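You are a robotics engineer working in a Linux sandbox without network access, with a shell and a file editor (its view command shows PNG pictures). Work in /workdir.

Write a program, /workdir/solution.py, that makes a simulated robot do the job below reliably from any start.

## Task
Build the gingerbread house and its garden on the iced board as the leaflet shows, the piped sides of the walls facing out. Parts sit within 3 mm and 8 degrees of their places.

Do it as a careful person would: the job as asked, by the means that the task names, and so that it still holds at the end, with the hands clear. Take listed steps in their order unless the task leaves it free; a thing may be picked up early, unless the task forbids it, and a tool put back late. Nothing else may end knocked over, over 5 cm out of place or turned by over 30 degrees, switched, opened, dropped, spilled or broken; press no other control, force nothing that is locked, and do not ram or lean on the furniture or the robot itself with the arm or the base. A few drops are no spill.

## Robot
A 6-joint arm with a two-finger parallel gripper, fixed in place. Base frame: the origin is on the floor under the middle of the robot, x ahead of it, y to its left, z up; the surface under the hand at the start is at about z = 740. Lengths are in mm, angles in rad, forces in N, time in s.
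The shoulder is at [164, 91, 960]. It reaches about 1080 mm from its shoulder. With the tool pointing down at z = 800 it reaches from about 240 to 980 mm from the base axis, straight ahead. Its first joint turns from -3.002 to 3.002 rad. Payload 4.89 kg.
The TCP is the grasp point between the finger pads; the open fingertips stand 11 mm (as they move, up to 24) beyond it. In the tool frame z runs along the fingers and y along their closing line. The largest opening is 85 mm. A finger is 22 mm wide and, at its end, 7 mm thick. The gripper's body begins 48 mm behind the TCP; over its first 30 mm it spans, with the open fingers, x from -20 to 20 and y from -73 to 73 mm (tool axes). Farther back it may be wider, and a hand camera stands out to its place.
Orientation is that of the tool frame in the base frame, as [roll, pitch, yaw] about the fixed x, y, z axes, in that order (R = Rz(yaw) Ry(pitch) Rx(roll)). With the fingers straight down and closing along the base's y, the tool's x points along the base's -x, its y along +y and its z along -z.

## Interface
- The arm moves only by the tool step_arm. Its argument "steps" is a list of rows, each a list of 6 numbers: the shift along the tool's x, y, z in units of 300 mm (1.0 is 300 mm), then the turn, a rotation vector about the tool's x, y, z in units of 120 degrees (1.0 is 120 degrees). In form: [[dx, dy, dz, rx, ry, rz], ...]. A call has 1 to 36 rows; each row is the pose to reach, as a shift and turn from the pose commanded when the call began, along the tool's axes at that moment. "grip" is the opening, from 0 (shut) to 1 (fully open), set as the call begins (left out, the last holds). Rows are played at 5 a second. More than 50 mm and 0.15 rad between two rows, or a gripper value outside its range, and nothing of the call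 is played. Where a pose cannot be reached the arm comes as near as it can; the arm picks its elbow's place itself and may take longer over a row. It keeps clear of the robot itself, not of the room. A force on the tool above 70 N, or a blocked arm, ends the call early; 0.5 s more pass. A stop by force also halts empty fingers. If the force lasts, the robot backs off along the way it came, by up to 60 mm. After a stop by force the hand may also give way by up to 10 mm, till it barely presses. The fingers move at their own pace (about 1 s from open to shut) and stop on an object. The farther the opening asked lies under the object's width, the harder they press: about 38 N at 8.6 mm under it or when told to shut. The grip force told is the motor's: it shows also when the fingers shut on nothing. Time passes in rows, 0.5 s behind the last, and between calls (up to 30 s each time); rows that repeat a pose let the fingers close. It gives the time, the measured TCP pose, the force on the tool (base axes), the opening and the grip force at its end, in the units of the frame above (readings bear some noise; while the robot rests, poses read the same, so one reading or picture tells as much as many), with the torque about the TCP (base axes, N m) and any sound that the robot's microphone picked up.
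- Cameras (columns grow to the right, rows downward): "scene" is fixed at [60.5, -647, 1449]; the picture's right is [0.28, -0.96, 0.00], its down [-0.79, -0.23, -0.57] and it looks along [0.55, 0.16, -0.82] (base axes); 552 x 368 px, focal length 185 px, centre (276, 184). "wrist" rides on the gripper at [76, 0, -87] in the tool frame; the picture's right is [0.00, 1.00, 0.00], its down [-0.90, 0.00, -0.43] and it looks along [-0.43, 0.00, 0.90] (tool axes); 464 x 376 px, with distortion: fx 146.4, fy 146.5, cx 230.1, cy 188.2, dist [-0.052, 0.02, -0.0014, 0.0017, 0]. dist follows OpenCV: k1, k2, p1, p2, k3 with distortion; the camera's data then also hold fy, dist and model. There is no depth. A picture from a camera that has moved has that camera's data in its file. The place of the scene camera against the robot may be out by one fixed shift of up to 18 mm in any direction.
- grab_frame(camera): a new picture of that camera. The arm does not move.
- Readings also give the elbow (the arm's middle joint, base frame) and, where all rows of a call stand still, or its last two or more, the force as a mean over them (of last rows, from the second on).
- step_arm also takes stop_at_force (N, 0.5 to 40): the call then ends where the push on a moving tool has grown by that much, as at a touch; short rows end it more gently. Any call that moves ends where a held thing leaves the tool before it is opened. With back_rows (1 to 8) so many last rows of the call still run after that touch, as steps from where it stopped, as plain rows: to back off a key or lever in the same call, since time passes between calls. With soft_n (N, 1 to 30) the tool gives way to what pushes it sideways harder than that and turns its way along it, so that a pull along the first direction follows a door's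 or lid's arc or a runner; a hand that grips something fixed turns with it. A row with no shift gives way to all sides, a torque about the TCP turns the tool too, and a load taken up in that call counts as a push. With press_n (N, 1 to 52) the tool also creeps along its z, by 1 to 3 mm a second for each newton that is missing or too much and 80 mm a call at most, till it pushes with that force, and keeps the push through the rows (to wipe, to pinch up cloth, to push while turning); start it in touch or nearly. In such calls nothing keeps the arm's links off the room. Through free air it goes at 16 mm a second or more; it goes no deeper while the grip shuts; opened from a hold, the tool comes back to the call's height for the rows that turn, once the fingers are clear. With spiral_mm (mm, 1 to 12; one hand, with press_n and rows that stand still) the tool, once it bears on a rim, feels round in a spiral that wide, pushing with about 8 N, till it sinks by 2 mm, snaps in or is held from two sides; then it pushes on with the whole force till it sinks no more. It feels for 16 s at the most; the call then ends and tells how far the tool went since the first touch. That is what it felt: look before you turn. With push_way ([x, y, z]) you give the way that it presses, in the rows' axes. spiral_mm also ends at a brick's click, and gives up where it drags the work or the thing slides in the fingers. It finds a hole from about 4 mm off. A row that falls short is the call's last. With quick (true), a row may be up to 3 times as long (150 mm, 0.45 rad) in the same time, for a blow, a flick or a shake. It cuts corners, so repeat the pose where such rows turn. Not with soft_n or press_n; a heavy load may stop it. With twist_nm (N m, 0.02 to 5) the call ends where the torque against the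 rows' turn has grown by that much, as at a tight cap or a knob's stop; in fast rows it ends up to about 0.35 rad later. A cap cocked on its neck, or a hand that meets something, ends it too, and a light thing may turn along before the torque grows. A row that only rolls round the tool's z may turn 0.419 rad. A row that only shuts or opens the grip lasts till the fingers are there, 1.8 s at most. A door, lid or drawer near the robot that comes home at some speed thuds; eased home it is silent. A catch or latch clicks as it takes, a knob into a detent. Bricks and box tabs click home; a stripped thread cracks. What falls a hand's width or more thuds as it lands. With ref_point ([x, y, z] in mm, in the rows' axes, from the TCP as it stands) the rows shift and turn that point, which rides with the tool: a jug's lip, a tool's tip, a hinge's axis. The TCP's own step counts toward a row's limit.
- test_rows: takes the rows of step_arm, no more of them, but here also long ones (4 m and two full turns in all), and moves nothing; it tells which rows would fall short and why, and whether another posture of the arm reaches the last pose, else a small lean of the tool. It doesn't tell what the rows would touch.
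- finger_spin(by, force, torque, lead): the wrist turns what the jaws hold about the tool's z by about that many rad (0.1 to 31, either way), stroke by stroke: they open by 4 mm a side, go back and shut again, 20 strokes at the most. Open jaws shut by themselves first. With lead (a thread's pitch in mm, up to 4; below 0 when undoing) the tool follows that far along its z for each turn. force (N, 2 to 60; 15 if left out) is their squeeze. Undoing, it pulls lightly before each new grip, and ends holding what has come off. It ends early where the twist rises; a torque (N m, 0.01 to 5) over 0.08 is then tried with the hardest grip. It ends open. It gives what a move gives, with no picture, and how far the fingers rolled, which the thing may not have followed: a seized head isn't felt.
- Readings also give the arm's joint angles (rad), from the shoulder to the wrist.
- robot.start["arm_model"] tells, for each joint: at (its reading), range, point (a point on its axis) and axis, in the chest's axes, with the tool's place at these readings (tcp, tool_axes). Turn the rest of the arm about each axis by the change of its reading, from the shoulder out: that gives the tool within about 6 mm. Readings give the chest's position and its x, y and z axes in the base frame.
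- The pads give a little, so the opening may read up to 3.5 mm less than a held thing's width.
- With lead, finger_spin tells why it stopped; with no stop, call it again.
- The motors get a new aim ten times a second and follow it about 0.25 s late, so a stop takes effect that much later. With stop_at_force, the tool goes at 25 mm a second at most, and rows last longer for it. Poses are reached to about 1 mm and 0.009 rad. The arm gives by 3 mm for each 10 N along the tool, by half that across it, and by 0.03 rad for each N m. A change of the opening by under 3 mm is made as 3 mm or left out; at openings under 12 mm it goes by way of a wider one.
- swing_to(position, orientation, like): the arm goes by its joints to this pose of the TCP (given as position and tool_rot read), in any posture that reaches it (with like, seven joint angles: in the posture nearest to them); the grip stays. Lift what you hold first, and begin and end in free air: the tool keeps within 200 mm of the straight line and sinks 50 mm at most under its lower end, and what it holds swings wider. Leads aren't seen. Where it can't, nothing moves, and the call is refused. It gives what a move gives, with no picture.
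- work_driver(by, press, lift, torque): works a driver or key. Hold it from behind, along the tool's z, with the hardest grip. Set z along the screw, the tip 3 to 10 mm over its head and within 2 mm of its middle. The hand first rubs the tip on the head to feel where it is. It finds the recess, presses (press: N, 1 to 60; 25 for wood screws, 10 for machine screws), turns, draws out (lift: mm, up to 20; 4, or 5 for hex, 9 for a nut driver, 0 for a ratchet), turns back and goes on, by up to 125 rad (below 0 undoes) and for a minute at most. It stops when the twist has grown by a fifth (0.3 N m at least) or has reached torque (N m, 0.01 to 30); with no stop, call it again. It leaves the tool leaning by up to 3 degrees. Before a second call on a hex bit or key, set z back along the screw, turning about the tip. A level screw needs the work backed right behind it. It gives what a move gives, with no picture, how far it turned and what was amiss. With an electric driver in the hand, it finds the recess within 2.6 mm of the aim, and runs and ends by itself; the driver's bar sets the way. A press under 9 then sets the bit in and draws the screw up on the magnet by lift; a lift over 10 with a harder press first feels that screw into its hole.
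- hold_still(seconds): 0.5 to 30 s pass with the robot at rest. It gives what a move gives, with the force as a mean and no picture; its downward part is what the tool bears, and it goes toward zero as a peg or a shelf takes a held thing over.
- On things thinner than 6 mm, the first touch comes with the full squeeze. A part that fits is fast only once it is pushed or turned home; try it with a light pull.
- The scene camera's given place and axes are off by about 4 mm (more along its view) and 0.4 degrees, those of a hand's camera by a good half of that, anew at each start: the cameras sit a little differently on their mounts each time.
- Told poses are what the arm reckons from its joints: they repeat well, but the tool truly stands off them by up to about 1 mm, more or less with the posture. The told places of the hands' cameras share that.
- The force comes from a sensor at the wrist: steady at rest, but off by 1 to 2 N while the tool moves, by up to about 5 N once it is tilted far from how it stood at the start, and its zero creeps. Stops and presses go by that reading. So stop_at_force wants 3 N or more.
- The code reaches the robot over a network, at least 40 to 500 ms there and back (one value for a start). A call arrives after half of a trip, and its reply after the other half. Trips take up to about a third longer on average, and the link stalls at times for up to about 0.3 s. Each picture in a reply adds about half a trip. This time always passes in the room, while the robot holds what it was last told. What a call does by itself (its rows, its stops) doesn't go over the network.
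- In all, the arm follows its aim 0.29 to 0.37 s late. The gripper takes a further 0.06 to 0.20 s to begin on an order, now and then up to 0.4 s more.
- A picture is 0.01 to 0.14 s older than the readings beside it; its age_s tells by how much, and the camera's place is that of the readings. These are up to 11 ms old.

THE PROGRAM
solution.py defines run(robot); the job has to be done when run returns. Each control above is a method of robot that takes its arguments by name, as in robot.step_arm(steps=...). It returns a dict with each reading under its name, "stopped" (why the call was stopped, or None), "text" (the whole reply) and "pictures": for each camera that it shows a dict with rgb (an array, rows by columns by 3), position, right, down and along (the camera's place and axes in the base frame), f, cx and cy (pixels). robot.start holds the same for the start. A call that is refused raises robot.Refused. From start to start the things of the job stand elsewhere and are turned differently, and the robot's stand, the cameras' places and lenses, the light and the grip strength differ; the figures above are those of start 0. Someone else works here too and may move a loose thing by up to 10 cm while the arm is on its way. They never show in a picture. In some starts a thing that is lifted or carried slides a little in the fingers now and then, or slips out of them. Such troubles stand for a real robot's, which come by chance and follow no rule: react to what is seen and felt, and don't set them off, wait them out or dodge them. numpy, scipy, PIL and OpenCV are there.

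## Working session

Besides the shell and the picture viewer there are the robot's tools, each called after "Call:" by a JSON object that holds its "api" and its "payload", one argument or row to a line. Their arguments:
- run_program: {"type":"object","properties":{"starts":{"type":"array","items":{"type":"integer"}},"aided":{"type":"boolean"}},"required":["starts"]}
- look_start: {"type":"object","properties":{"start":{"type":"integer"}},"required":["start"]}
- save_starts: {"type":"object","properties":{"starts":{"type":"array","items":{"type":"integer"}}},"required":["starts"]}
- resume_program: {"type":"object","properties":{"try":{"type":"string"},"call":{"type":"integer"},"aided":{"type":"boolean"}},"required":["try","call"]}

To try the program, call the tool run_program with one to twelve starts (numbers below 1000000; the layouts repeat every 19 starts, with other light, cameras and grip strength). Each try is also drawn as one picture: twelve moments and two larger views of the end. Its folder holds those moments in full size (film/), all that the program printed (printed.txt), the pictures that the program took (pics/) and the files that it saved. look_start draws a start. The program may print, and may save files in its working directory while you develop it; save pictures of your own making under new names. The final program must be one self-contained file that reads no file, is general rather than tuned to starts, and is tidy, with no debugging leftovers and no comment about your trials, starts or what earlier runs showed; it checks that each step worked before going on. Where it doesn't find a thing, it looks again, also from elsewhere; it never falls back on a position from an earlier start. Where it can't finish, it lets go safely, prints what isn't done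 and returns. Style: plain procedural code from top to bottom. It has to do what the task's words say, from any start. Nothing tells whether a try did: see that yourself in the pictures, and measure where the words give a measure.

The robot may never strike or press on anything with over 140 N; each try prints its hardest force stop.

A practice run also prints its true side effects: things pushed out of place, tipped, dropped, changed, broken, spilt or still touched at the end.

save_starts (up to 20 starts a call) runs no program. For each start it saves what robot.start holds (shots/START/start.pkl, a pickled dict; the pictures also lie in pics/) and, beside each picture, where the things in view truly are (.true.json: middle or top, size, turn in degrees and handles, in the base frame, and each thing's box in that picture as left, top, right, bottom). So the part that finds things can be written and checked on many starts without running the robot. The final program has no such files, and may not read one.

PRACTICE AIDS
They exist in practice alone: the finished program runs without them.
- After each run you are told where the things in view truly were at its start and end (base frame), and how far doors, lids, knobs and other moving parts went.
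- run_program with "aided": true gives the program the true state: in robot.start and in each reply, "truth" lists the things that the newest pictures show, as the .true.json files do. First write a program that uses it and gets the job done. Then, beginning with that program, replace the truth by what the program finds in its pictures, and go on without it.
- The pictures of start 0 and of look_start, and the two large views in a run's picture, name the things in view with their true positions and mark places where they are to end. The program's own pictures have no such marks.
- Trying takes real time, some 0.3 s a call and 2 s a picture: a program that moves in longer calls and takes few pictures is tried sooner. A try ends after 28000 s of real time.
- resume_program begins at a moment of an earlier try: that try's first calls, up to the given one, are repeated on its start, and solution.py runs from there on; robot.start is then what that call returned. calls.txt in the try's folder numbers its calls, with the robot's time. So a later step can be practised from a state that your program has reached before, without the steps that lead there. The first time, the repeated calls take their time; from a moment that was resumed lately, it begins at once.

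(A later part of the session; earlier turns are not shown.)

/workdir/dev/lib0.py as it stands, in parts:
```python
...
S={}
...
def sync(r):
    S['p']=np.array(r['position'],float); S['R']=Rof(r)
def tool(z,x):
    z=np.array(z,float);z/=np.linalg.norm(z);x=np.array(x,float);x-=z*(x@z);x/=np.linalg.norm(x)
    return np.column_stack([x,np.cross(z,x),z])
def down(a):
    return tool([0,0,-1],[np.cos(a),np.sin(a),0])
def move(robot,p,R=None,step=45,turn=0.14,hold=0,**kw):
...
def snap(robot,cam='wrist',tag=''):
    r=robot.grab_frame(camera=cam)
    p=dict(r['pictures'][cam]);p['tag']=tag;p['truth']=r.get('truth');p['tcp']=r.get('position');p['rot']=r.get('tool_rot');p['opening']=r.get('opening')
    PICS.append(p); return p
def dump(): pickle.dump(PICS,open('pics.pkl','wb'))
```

Call:
{"api": "run_program", "payload": {
  "starts": [0],
  "aided": true
}}

```text
start 0: the program ran to its end; ended at 9 s after 10 calls; force stops 0; side effects: none; picture: runs/003_start0/film.png
truly, at the start (base frame, mm): iced board middle [433.0, -540.0, 750.0], turned -135.0 degrees; biscuit door middle [557.0, -359.0, 769.0], turned -135.0 degrees; ridge biscuit middle [94.0, -732.0, 762.0], turned -135.0 degrees; biscuit chimney middle [513.0, -218.0, 771.0], turned -63.0 degrees; iced snowman middle [239.0, -656.0, 775.0], turned -135.0 degrees; biscuit wall middle [706.0, -288.0, 777.0], turned -135.0 degrees; doorway gable middle [745.0, -334.0, 789.0], turned -135.0 degrees; roof biscuit middle [620.0, -136.0, 764.0], turned -4.0 degrees; forked tree half middle [649.0, -430.0, 779.0], turned -135.0 degrees; pointed tree half middle [607.0, -387.0, 784.0], turned -135.0 degrees; gingerbread man middle [603.0, -313.0, 778.0], turned -135.0 degrees; biscuit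 fence middle [674.0, -243.0, 763.0], turned -135.0 degrees; pink lollipop middle [445.0, -310.0, 746.0], turned -118.0 degrees; biscuit wall middle [169.0, -805.0, 777.0], turned -135.0 degrees; window gable middle [215.0, -844.0, 789.0], turned -135.0 degrees; roof biscuit middle [49.0, -653.0, 764.0], turned 24.0 degrees
truly, at the end (base frame, mm): iced board middle [433.0, -540.0, 750.0], turned -135.0 degrees; ridge biscuit middle [94.0, -732.0, 762.0], turned -135.0 degrees; biscuit chimney middle [513.0, -218.0, 771.0], turned -63.0 degrees; iced snowman middle [239.0, -656.0, 775.0], turned -135.0 degrees; biscuit wall middle [706.0, -288.0, 777.0], turned -135.0 degrees; doorway gable middle [745.0, -334.0, 789.0], turned -135.0 degrees; roof biscuit middle [620.0, -136.0, 764.0], turned -4.0 degrees; forked tree half middle [649.0, -430.0, 779.0], turned -135.0 degrees; pointed tree half middle [607.0, -387.0, 784.0], turned -135.0 degrees; biscuit wall middle [169.0, -805.0, 777.0], turned -135.0 degrees; window gable middle [215.0, -844.0, 789.0], turned -135.0 degrees; roof biscuit middle [49.0, -653.0, 764.0], turned 24.0 degrees; forked tree half middle [310.0, -748.0, 779.0], turned -135.0 degrees; pointed tree half middle [267.0, -706.0, 784.0], turned -135.0 degrees; gingerbread man middle [193.0, -703.0, 778.0], turned -135.0 degrees; biscuit fence middle [123.0, -774.0, 763.0], turned -135.0 degrees
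 6.0, 90.0], 'yaw': -135.0, 'tilt': 0, 'foot_top_z': [744.0, 834.0]}, {'name': 'roof biscuit', 'centre': [620.0, -136.0, 764.0], 'size': [116.0, 66.0, 21.0], 'yaw': -4.0, 'tilt': 0, 'foot_top_z': [754.0, 775.0]}, {'name': 'forked tree half', 'centre': [649.0, -430.0, 779.0], 'size': [60.0, 6.0, 70.0], 'yaw': -135.0, 'tilt': 0, 'foot_top_z': [744.0, 814.0]}, {'name': 'pointed tree half', 'centre': [607.0, -387.0, 784.0], 'size': [60.0, 6.0, 80.0], 'yaw': -135.0, 'tilt': 0, 'foot_top_z': [744.0, 824.0]}, {'name': 'gingerbread man', 'centre': [603.0, -313.0, 778.0], 'size': [42.0, 6.0, 68.0], 'yaw': -135.0, 'tilt': 0, 'foot_top_z': [744.0, 811.0]}, {'name': 'biscuit fence', 'centre': [674.0, -243.0, 763.0], 'size': [80.0, 6.0, 38.0], 'yaw': -135.0, 'tilt': 0, 'foot_top_z': [744.0, 782.0]}, {'name': 'pink lollipop', 'centre': [445.0, -310.0, 746.0], 'size': [18.0, 18.0, 50.0], 'yaw': -118.0, 'tilt': 80, 'foot_top_z': [729.0, 763.0]}, {'name': 'biscuit wall', 'centre': [169.0, -805.0, 777.0], 'size': [112.0, 6.0, 66.0], 'yaw': -135.0, 'tilt': 0, 'foot_top_z': [744.0, 810.0]}, {'name': 'window gable', 'centre': [215.0, -844.0, 789.0], 'size': [132.0, 6.0, 90.0], 'yaw': -135.0, 'tilt': 0, 'foot_top_z': [744.0, 834.0]}, {'name': 'roof biscuit', 'centre': [49.0, -653.0, 764.0], 'size': [116.0, 66.0, 21.0], 'yaw': 24.0, 'tilt': 0, 'foot_top_z': [754.0, 775.0]}]
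time_s: 1.9
position: [550.1, -400.4, 1060.0]
tool_rot: [-3.141, -0.005, 2.356]
force: [0.2, 0.4, 0.2]
torque: [-0.05, 0.04, 0.0]
opening: 85.2
finger_force: 0.1
joint angles: [-0.897, 0.318, 0.0, 1.41, 1.721, 1.571, -0.112]
elbow: [148.0, -99.1, 1364.0]
joints allow a turn about the tool's z of: [3.142, -2.793]
chest position: [0.2, -0.1, 959.9]
chest axes: [[1.0, 0.0, 0.0], [0.0, 1.0, 0.0], [0.0, 0.0, 1.0]] dict_keys(['stopped', 'text', 'time_s', 'position', 'tool_rot', 'force', 'torque', 'opening', 'finger_force', 'joint angles', 'elbow', "joints allow a turn about the tool's z of", 'chest position', 'chest axes', 'truth', 'pictures']) dict_keys([])
[719.9, -519.2, 1092.1] [ 720.01739392 -520.01739392 1091.68585178] [-0.838, 0.536, 0.0, 1.381, 2.7, 1.536, -0.033]
[783.9, -583.4, 1049.5] [ 784.10303213 -584.10303213 1049.42402561] [-0.831, 0.787, 0.0, 1.068, 2.641, 1.541, -0.03]
[861.4, -505.8, 1049.4] [ 861.88477806 -506.3212862  1049.42402561] [-0.686, 0.846, 0.0, 0.962, 2.594, 1.644, 0.073]
[706.4, -662.2, 1049.6] [ 706.3212862  -661.88477806 1049.42402561] [-0.979, 0.77, 0.0, 1.1, 2.648, 1.435, -0.134]
```

```bash
cd /workdir; ls -R runs/003_start0; cat runs/003_start0/calls.txt; cat > dev/mont.py <<'E'
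import sys,pickle,cv2,numpy as np
def mont(ims,fn,cols=2,sc=2):
    ims=[cv2.resize(i,None,fx=sc,fy=sc,interpolation=cv2.INTER_CUBIC) for i in ims]
    h=max(i.shape[0] for i in ims);w=max(i.shape[1] for i in ims)
    rows=(len(ims)+cols-1)//cols
    W=np.zeros((rows*h,cols*w,3),np.uint8)
    for k,i in enumerate(ims): W[k//cols*h:k//cols*h+i.shape[0],k%cols*w:k%cols*w+i.shape[1]]=i
    cv2.imwrite(fn,W[...,::-1])
if __name__=='__main__':
    P=pickle.load(open(sys.argv[1]+'/pics.pkl','rb'))
    idx=eval(sys.argv[2]) if len(sys.argv)>2 else range(len(P))
    mont([P[i]['rgb'] for i in idx],'/workdir/m.png',int(sys.argv[3]) if len(sys.argv)>3 else 2,float(sys.argv[4]) if len(sys.argv)>4 else 2)
E
python3 dev/mont.py runs/003_start0 "range(4)"
```

```text
runs/003_start0:
calls.txt
film
film.png
pics
pics.pkl
printed.txt
solution.py

runs/003_start0/film:
00_0s.png
01_0s.png
02_5s.png
03_5s.png
04_5s.png
05_5s.png
06_9s.png
07_9s.png
08_9s.png
09_9s.png
10_9s.png
11_9s.png

runs/003_start0/pics:
000_scene.json
000_scene.png
000_wrist.json
000_wrist.png
003_wrist.json
003_wrist.png
006_wrist.json
006_wrist.png
008_wrist.json
008_wrist.png
010_wrist.json
010_wrist.png
011_scene.json
011_scene.png
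1 1.9 s step_arm
2 3.9 s step_arm
3 4.0 s grab_frame
4 5.5 s step_arm
5 5.6 s grab_frame
6 7.0 s step_arm
7 7.1 s grab_frame
8 9.1 s step_arm
9 9.2 s grab_frame
10 9.4 s grab_frame
```

View /workdir/m.png

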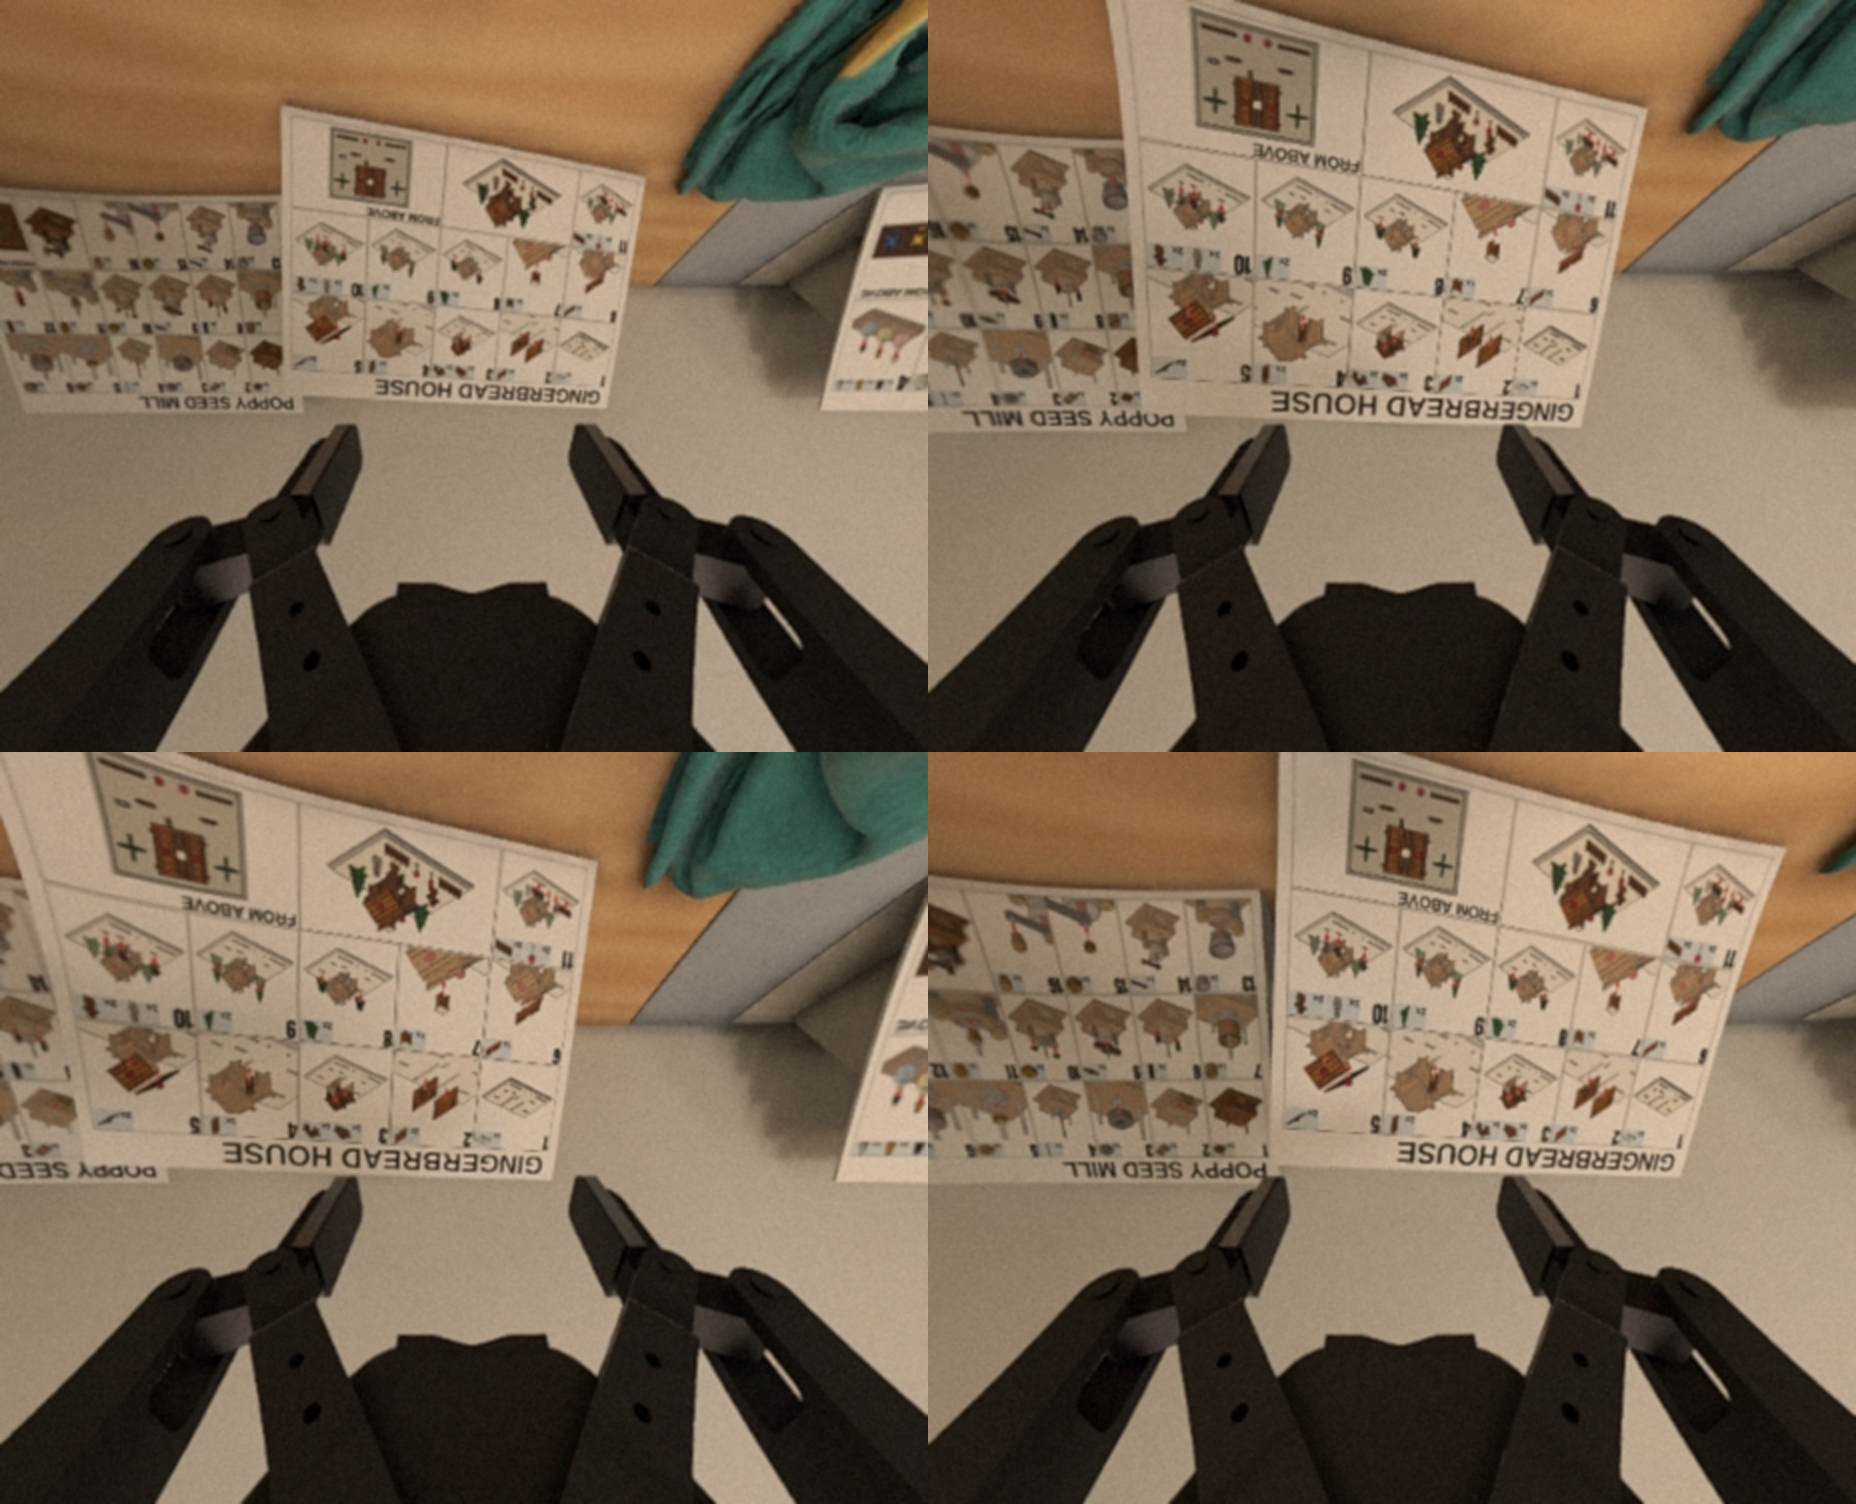

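```bash
cd /workdir; cat > dev/cam.py <<'E'
import numpy as np,cv2,pickle
def Kof(p): return np.array([[p['f'],0,p['cx']],[0,p.get('fy',p['f']),p['cy']],[0,0,1.]])
def Aof(p): return np.array([p['right'],p['down'],p['along']],float)
def rays(p,uv):
    uv=np.array(uv,float).reshape(-1,1,2)
    n=cv2.undistortPointsIter(uv,Kof(p),np.array(p.get('dist',np.zeros(5)),float),None,None,(3,50,1e-9)).reshape(-1,2)
    r=np.c_[n,np.ones(len(n))]@Aof(p); return r/np.linalg.norm(r,axis=1)[:,None]
def proj(p,X):
    X=np.asarray(X,float); c=(X-p['position'])@Aof(p).T
    z=np.maximum(c[...,2],1e-3);x=c[...,0]/z;y=c[...,1]/z
    k1,k2,p1,p2,k3=p.get('dist',np.zeros(5)); r2=x*x+y*y; g=1+k1*r2+k2*r2*r2+k3*r2**3
    return np.stack([p['f']*(x*g+2*p1*x*y+p2*(r2+2*x*x))+p['cx'],p.get('fy',p['f'])*(y*g+p1*(r2+2*y*y)+2*p2*x*y)+p['cy']],-1)
def tri(obs):
    A=np.zeros((3,3));b=np.zeros(3)
    for p,uv in obs:
        r=rays(p,uv)[0];M=np.eye(3)-np.outer(r,r);A+=M;b+=M@p['position']
    return np.linalg.solve(A,b)
def ortho(p,o,ex,ey,w,h,res,interp=cv2.INTER_CUBIC):
    u,v=np.meshgrid((np.arange(int(w/res))+.5)*res,(np.arange(int(h/res))+.5)*res)
    X=np.asarray(o)+u[...,None]*ex+v[...,None]*ey
    m=proj(p,X).astype(np.float32)
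    return cv2.remap(p['rgb'],m[...,0],m[...,1],interp)
def load(run): return pickle.load(open(f'/workdir/runs/{run}/pics.pkl','rb'))
E
cat > t3.py <<'E'
import sys;sys.path.insert(0,'dev')
from cam import *
P=load('003_start0')
def o(i,x,y): return (P[i],((x-i%2*928)/2,(y-i//2*752)/2))
print('TL',tri([o(0,606,408),o(1,1582,428),o(2,551,1179),o(3,1680,1177)]))
print('BL',tri([o(0,646,177),o(1,1648,107),o(2,598,861),o(3,1786,847)]))
print('TR',tri([o(0,303,396),o(1,1143,415),o(2,83,1159),o(3,1280,1165)]))
E
python3 t3.py
```

```text
TL [1068.31526449 -576.16749889 1007.22171129]
BL [ 984.17355686 -452.94328449  745.53390207]
TR [ 725.02473155 -787.79598467 1011.19208311]
```

```bash
cd /workdir; cat > dev/e2.py <<'E'
def run(robot):
    sync(robot.start)
    TL=np.array([1068.3,-576.2,1007.2]);BL=np.array([984.2,-452.9,745.5]);TR=np.array([725,-787.8,1011.2])
    ex=(TR-TL);ex[2]=0;ex/=np.linalg.norm(ex);ey=BL-TL;ey-=ex*(ex@ey);ey/=np.linalg.norm(ey);n=np.cross(ex,ey)
    print(ex,ey,n)
    r=move(robot,[550,-400,1060],down(np.radians(135)))
    a=np.radians(8)
    R=tool(n*np.cos(a)-ey*np.sin(a),ey)
    def go(u,v,d):
        cam=TL+ex*u+ey*v-n*d
        r=move(robot,cam-R@np.array([76,0,-87.]),R,hold=2)
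        print(r['position'],S['p'].round())
    go(200,70,220)
    for v,us in [(70,[50,125,200,275,350]),(155,[350,275,200,125,50]),(245,[50,170,320])]:
        for u in us:
            go(u,v,112); snap(robot,tag=(u,v))
    go(200,100,250)
    dump()
E
cat dev/lib0.py dev/e2.py > solution.py
```

```text
(no output)
```

Call:
{"api": "run_program", "payload": {
  "starts": [0]
}}

```text
start 0: the program ran to its end; ended at 31 s after 29 calls; force stops 0; side effects: none; picture: runs/004_start0/film.png
truly, at the start (base frame, mm): iced board middle [433.0, -540.0, 750.0], turned -135.0 degrees; biscuit door middle [557.0, -359.0, 769.0], turned -135.0 degrees; ridge biscuit middle [94.0, -732.0, 762.0], turned -135.0 degrees; biscuit chimney middle [513.0, -218.0, 771.0], turned -63.0 degrees; iced snowman middle [239.0, -656.0, 775.0], turned -135.0 degrees; biscuit wall middle [706.0, -288.0, 777.0], turned -135.0 degrees; doorway gable middle [745.0, -334.0, 789.0], turned -135.0 degrees; roof biscuit middle [620.0, -136.0, 764.0], turned -4.0 degrees; forked tree half middle [649.0, -430.0, 779.0], turned -135.0 degrees; pointed tree half middle [607.0, -387.0, 784.0], turned -135.0 degrees; gingerbread man middle [603.0, -313.0, 778.0], turned -135.0 degrees; biscuit fence middle [674.0, -243.0, 763.0], turned -135.0 degrees; pink lollipop middle [445.0, -310.0, 746.0], turned -118.0 degrees; biscuit wall middle [169.0, -805.0, 777.0], turned -135.0 degrees; window gable middle [215.0, -844.0, 789.0], turned -135.0 degrees; roof biscuit middle [49.0, -653.0, 764.0], turned 24.0 degrees
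truly, at the end (base frame, mm): iced board middle [433.0, -540.0, 750.0], turned -135.0 degrees; ridge biscuit middle [94.0, -732.0, 762.0], turned -135.0 degrees; biscuit chimney middle [513.0, -218.0, 771.0], turned -63.0 degrees; iced snowman middle [239.0, -656.0, 775.0], turned -135.0 degrees; biscuit wall middle [706.0, -288.0, 777.0], turned -135.0 degrees; doorway gable middle [745.0, -334.0, 789.0], turned -135.0 degrees; roof biscuit middle [620.0, -136.0, 764.0], turned -4.0 degrees; forked tree half middle [649.0, -430.0, 779.0], turned -135.0 degrees; pointed tree half middle [607.0, -387.0, 784.0], turned -135.0 degrees; biscuit wall middle [169.0, -805.0, 777.0], turned -135.0 degrees; window gable middle [215.0, -844.0, 789.0], turned -135.0 degrees; roof biscuit middle [49.0, -653.0, 764.0], turned 24.0 degrees; forked tree half middle [310.0, -748.0, 779.0], turned -135.0 degrees; pointed tree half middle [267.0, -706.0, 784.0], turned -135.0 degrees; gingerbread man middle [193.0, -703.0, 778.0], turned -135.0 degrees; biscuit fence middle [123.0, -774.0, 763.0], turned -135.0 degrees
[-0.85128348 -0.52470604  0.        ] [-0.2597335   0.42139183 -0.86888862] [ 0.45591111 -0.73967053 -0.49500764]
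[836.1, -581.3, 1093.9] [ 837. -582. 1094.]
[945.3, -581.4, 1061.1] [1014. -583. 1040.]
[881.3, -621.4, 1060.8] [ 950. -622. 1040.]
[818.0, -660.7, 1060.5] [ 886. -662. 1040.]
[753.7, -700.2, 1060.9] [ 822. -701. 1040.]
[690.4, -739.1, 1060.8] [ 758. -740. 1040.]
[667.8, -703.7, 986.4] [ 736. -704.  966.]
[731.6, -664.4, 986.6] [ 800. -665.  966.]
[795.6, -624.9, 986.4] [ 864. -626.  966.]
[859.4, -585.4, 986.7] [ 928. -586.  966.]
[923.2, -545.7, 986.7] [ 992. -547.  966.]
[900.1, -508.4, 908.4] [ 968. -509.  888.]
[797.5, -571.5, 908.7] [ 866. -572.  888.]
[670.0, -650.6, 908.9] [ 738. -651.  888.]
[746.9, -546.1, 1103.5] [ 815. -547. 1083.]
```

```bash
cd /workdir; cat > t4.py <<'E'
import sys;sys.path.insert(0,'dev')
from cam import *
from mont import mont
P=load('004_start0')
TL=np.array([1068.3,-576.2,1007.2]);BL=np.array([984.2,-452.9,745.5]);TR=np.array([725,-787.8,1011.2])
ex=(TR-TL);ex[2]=0;ex/=np.linalg.norm(ex);ey=BL-TL;ey-=ex*(ex@ey);ey/=np.linalg.norm(ey);n=np.cross(ex,ey)
ims=[]
for p in P:
    c=p['position']-TL;u,v=c@ex,c@ey;print(u,v,c@n)
    ims.append(ortho(p,TL+ex*(u-100)+ey*(v-60),ex,ey,200,130,0.25))
mont(ims[:6],'m.png',2,1)
mont(ims[6:],'m1.png',2,1)
E
python3 t4.py
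```

```text
107.08367580919038 69.88098155852504 -154.17699177117598
182.61937592980664 69.87136641284872 -153.95809719079205
257.3691080556913 69.65135396927602 -153.57190859289486
332.2168134131253 69.54879026414825 -153.59389525115293
407.16249200210854 69.6505641593415 -153.97455640110908
407.79424700595035 155.0150128625283 -153.514357296248
332.53374479060716 155.07918520436036 -153.62699922828355
257.41084152790035 155.2140805752085 -153.66176445391636
182.62845165816577 155.2790916234647 -153.97789565237167
107.11256439809323 154.91778846692176 -154.1517673093059
107.48087530879953 244.98475032980937 -153.25917117319685
227.4860573766531 244.5895238154081 -153.57551412571584
377.67939329767347 244.44876111873842 -153.53044996291527
```

View /workdir/m.png

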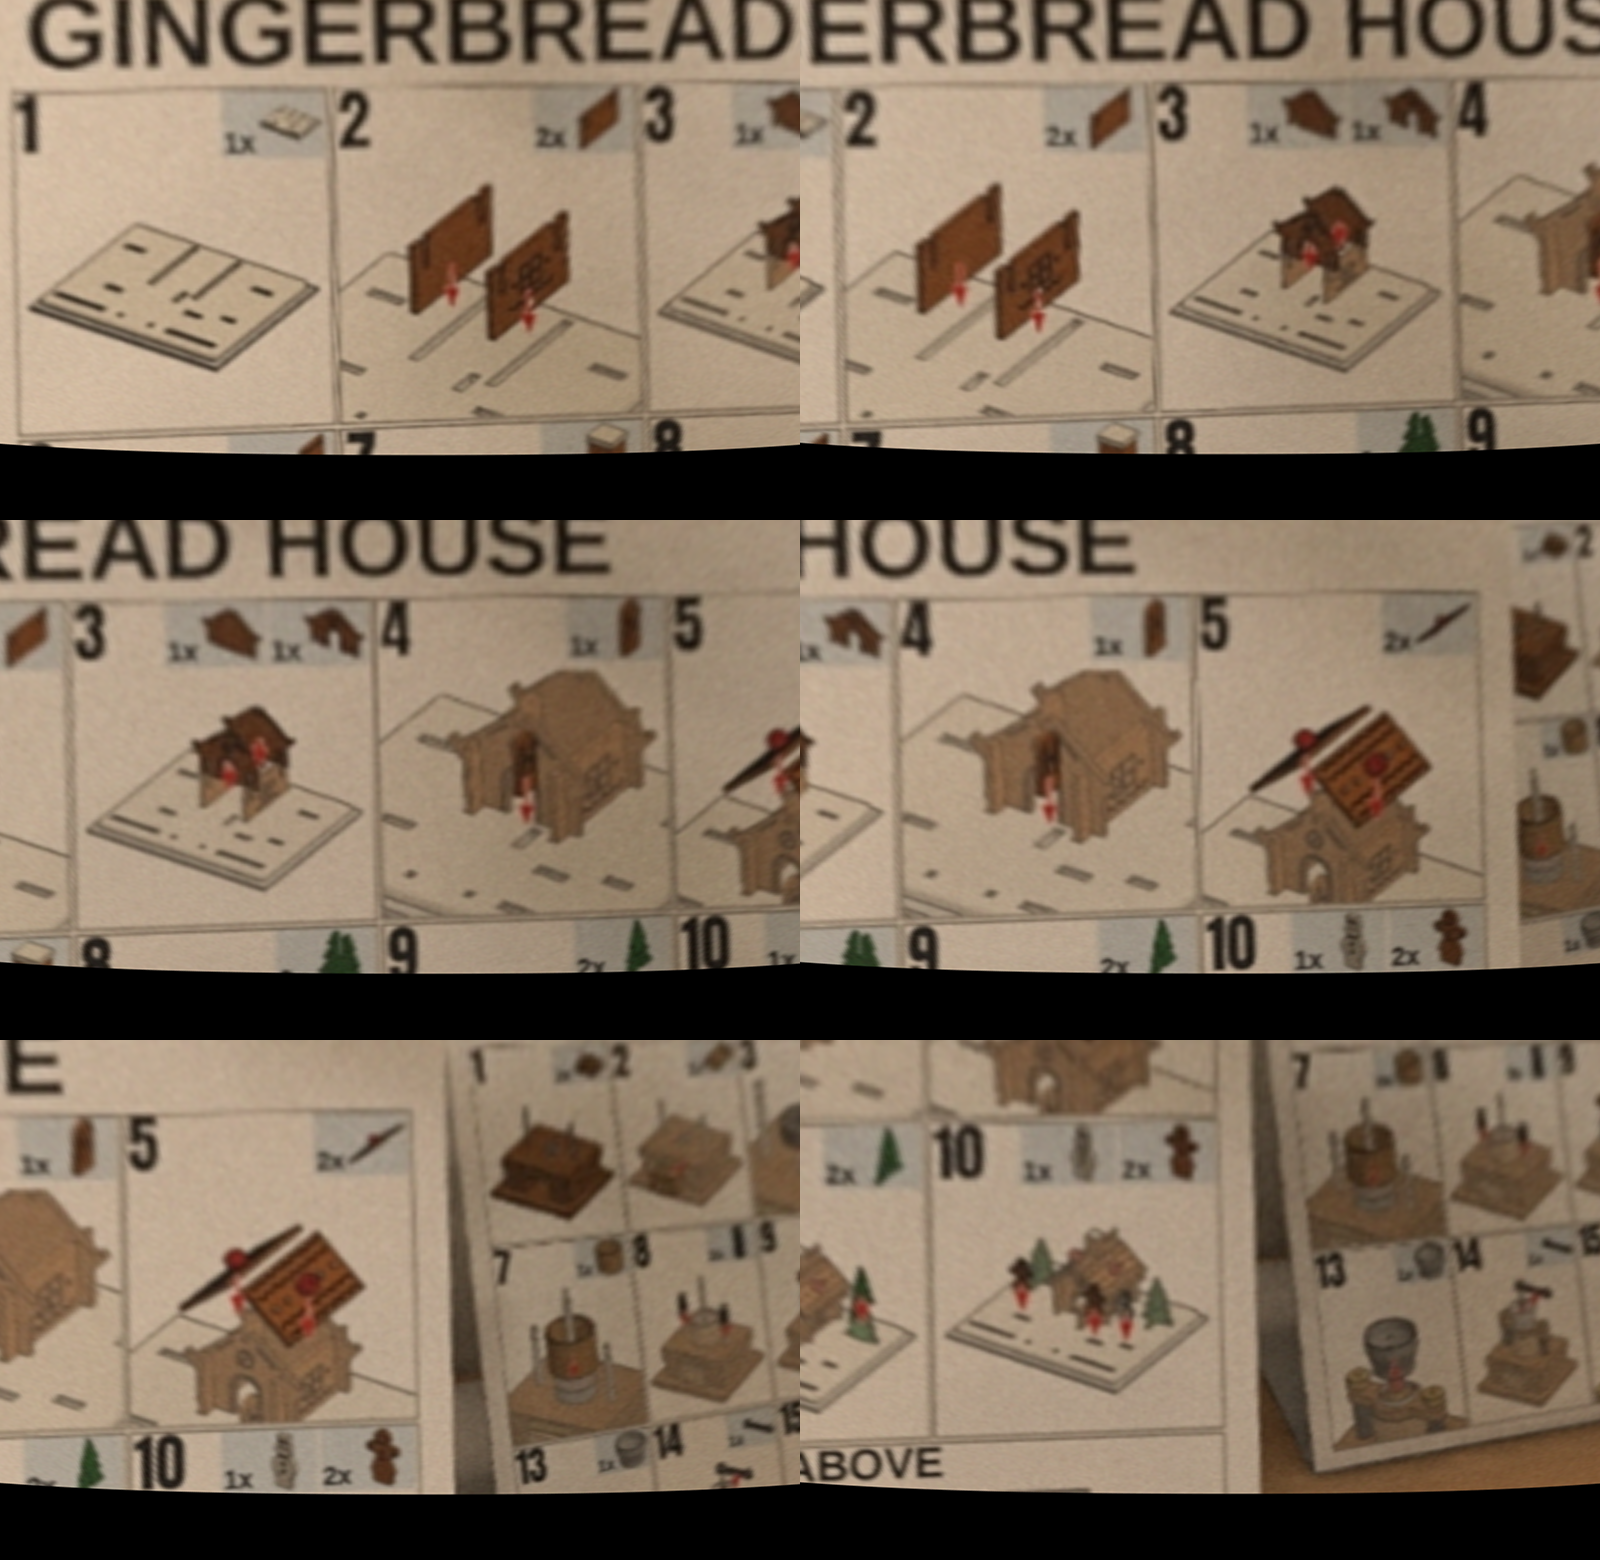

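View /workdir/m1.png

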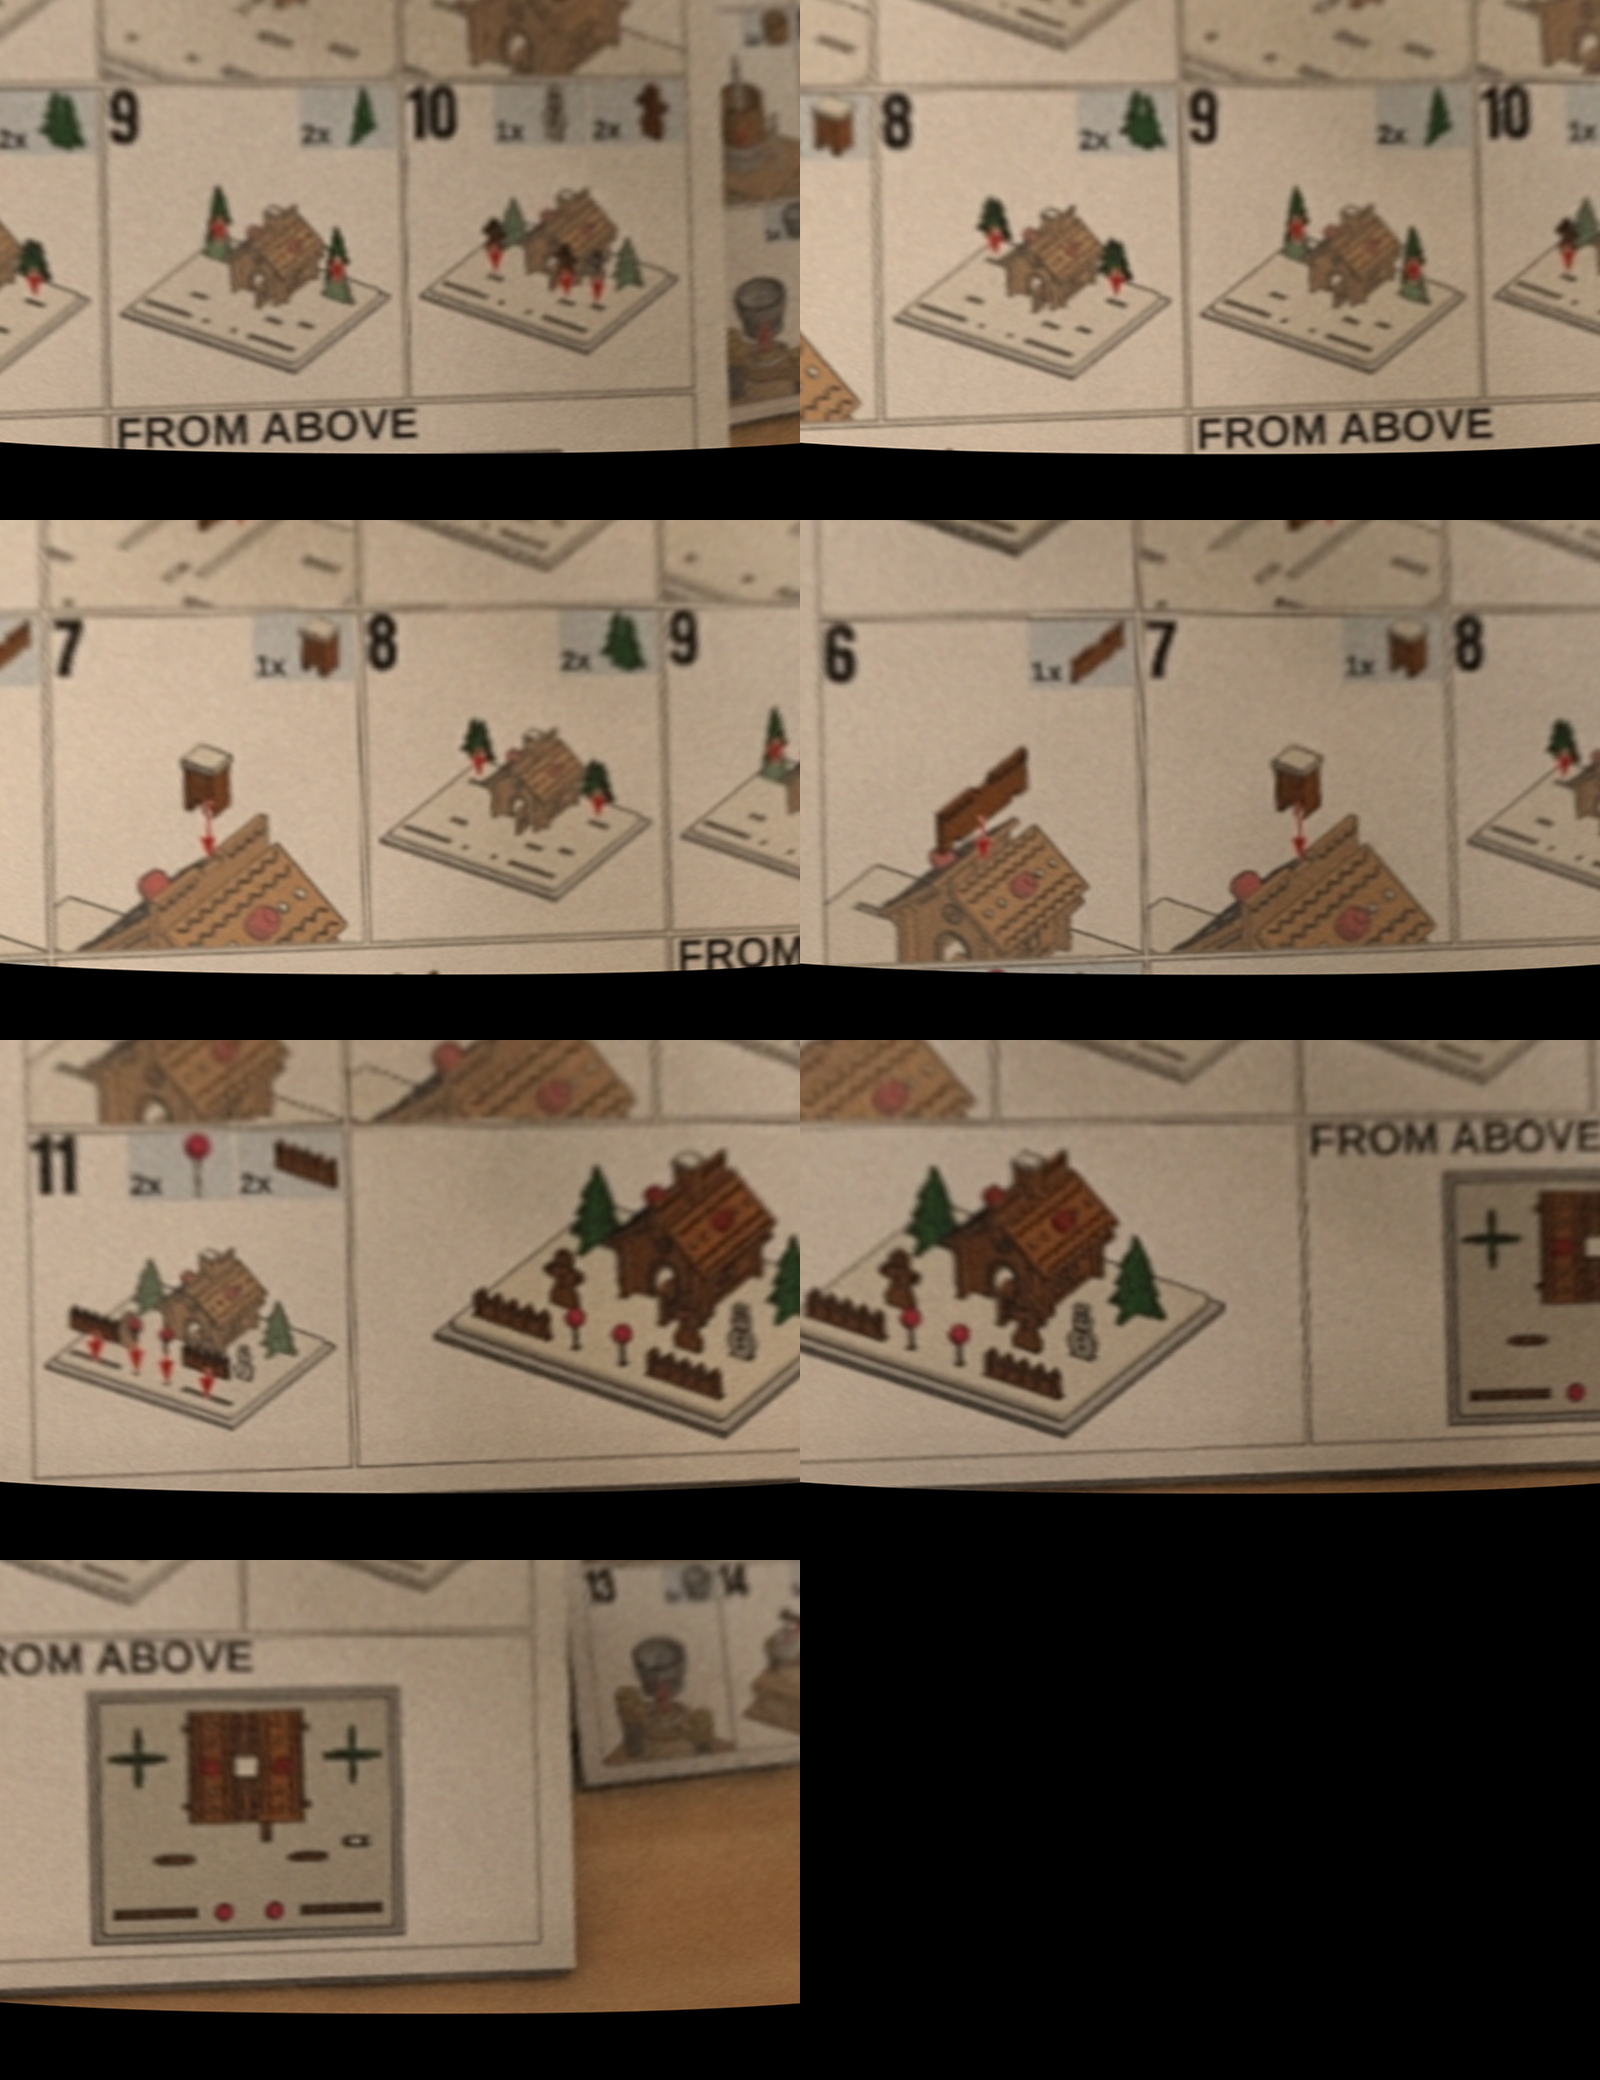

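```bash
cd /workdir; python3 -c "
from PIL import Image
ims=[Image.open(f'shots/{s}/pics/000_wrist.png') for s in range(19)]
W=Image.new('RGB',(464*4,376*5))
for i in range(19): W.paste(ims[i],(i%4*464,i//4*376))
W.save('m2.png')
"
```

```text
(no output)
```

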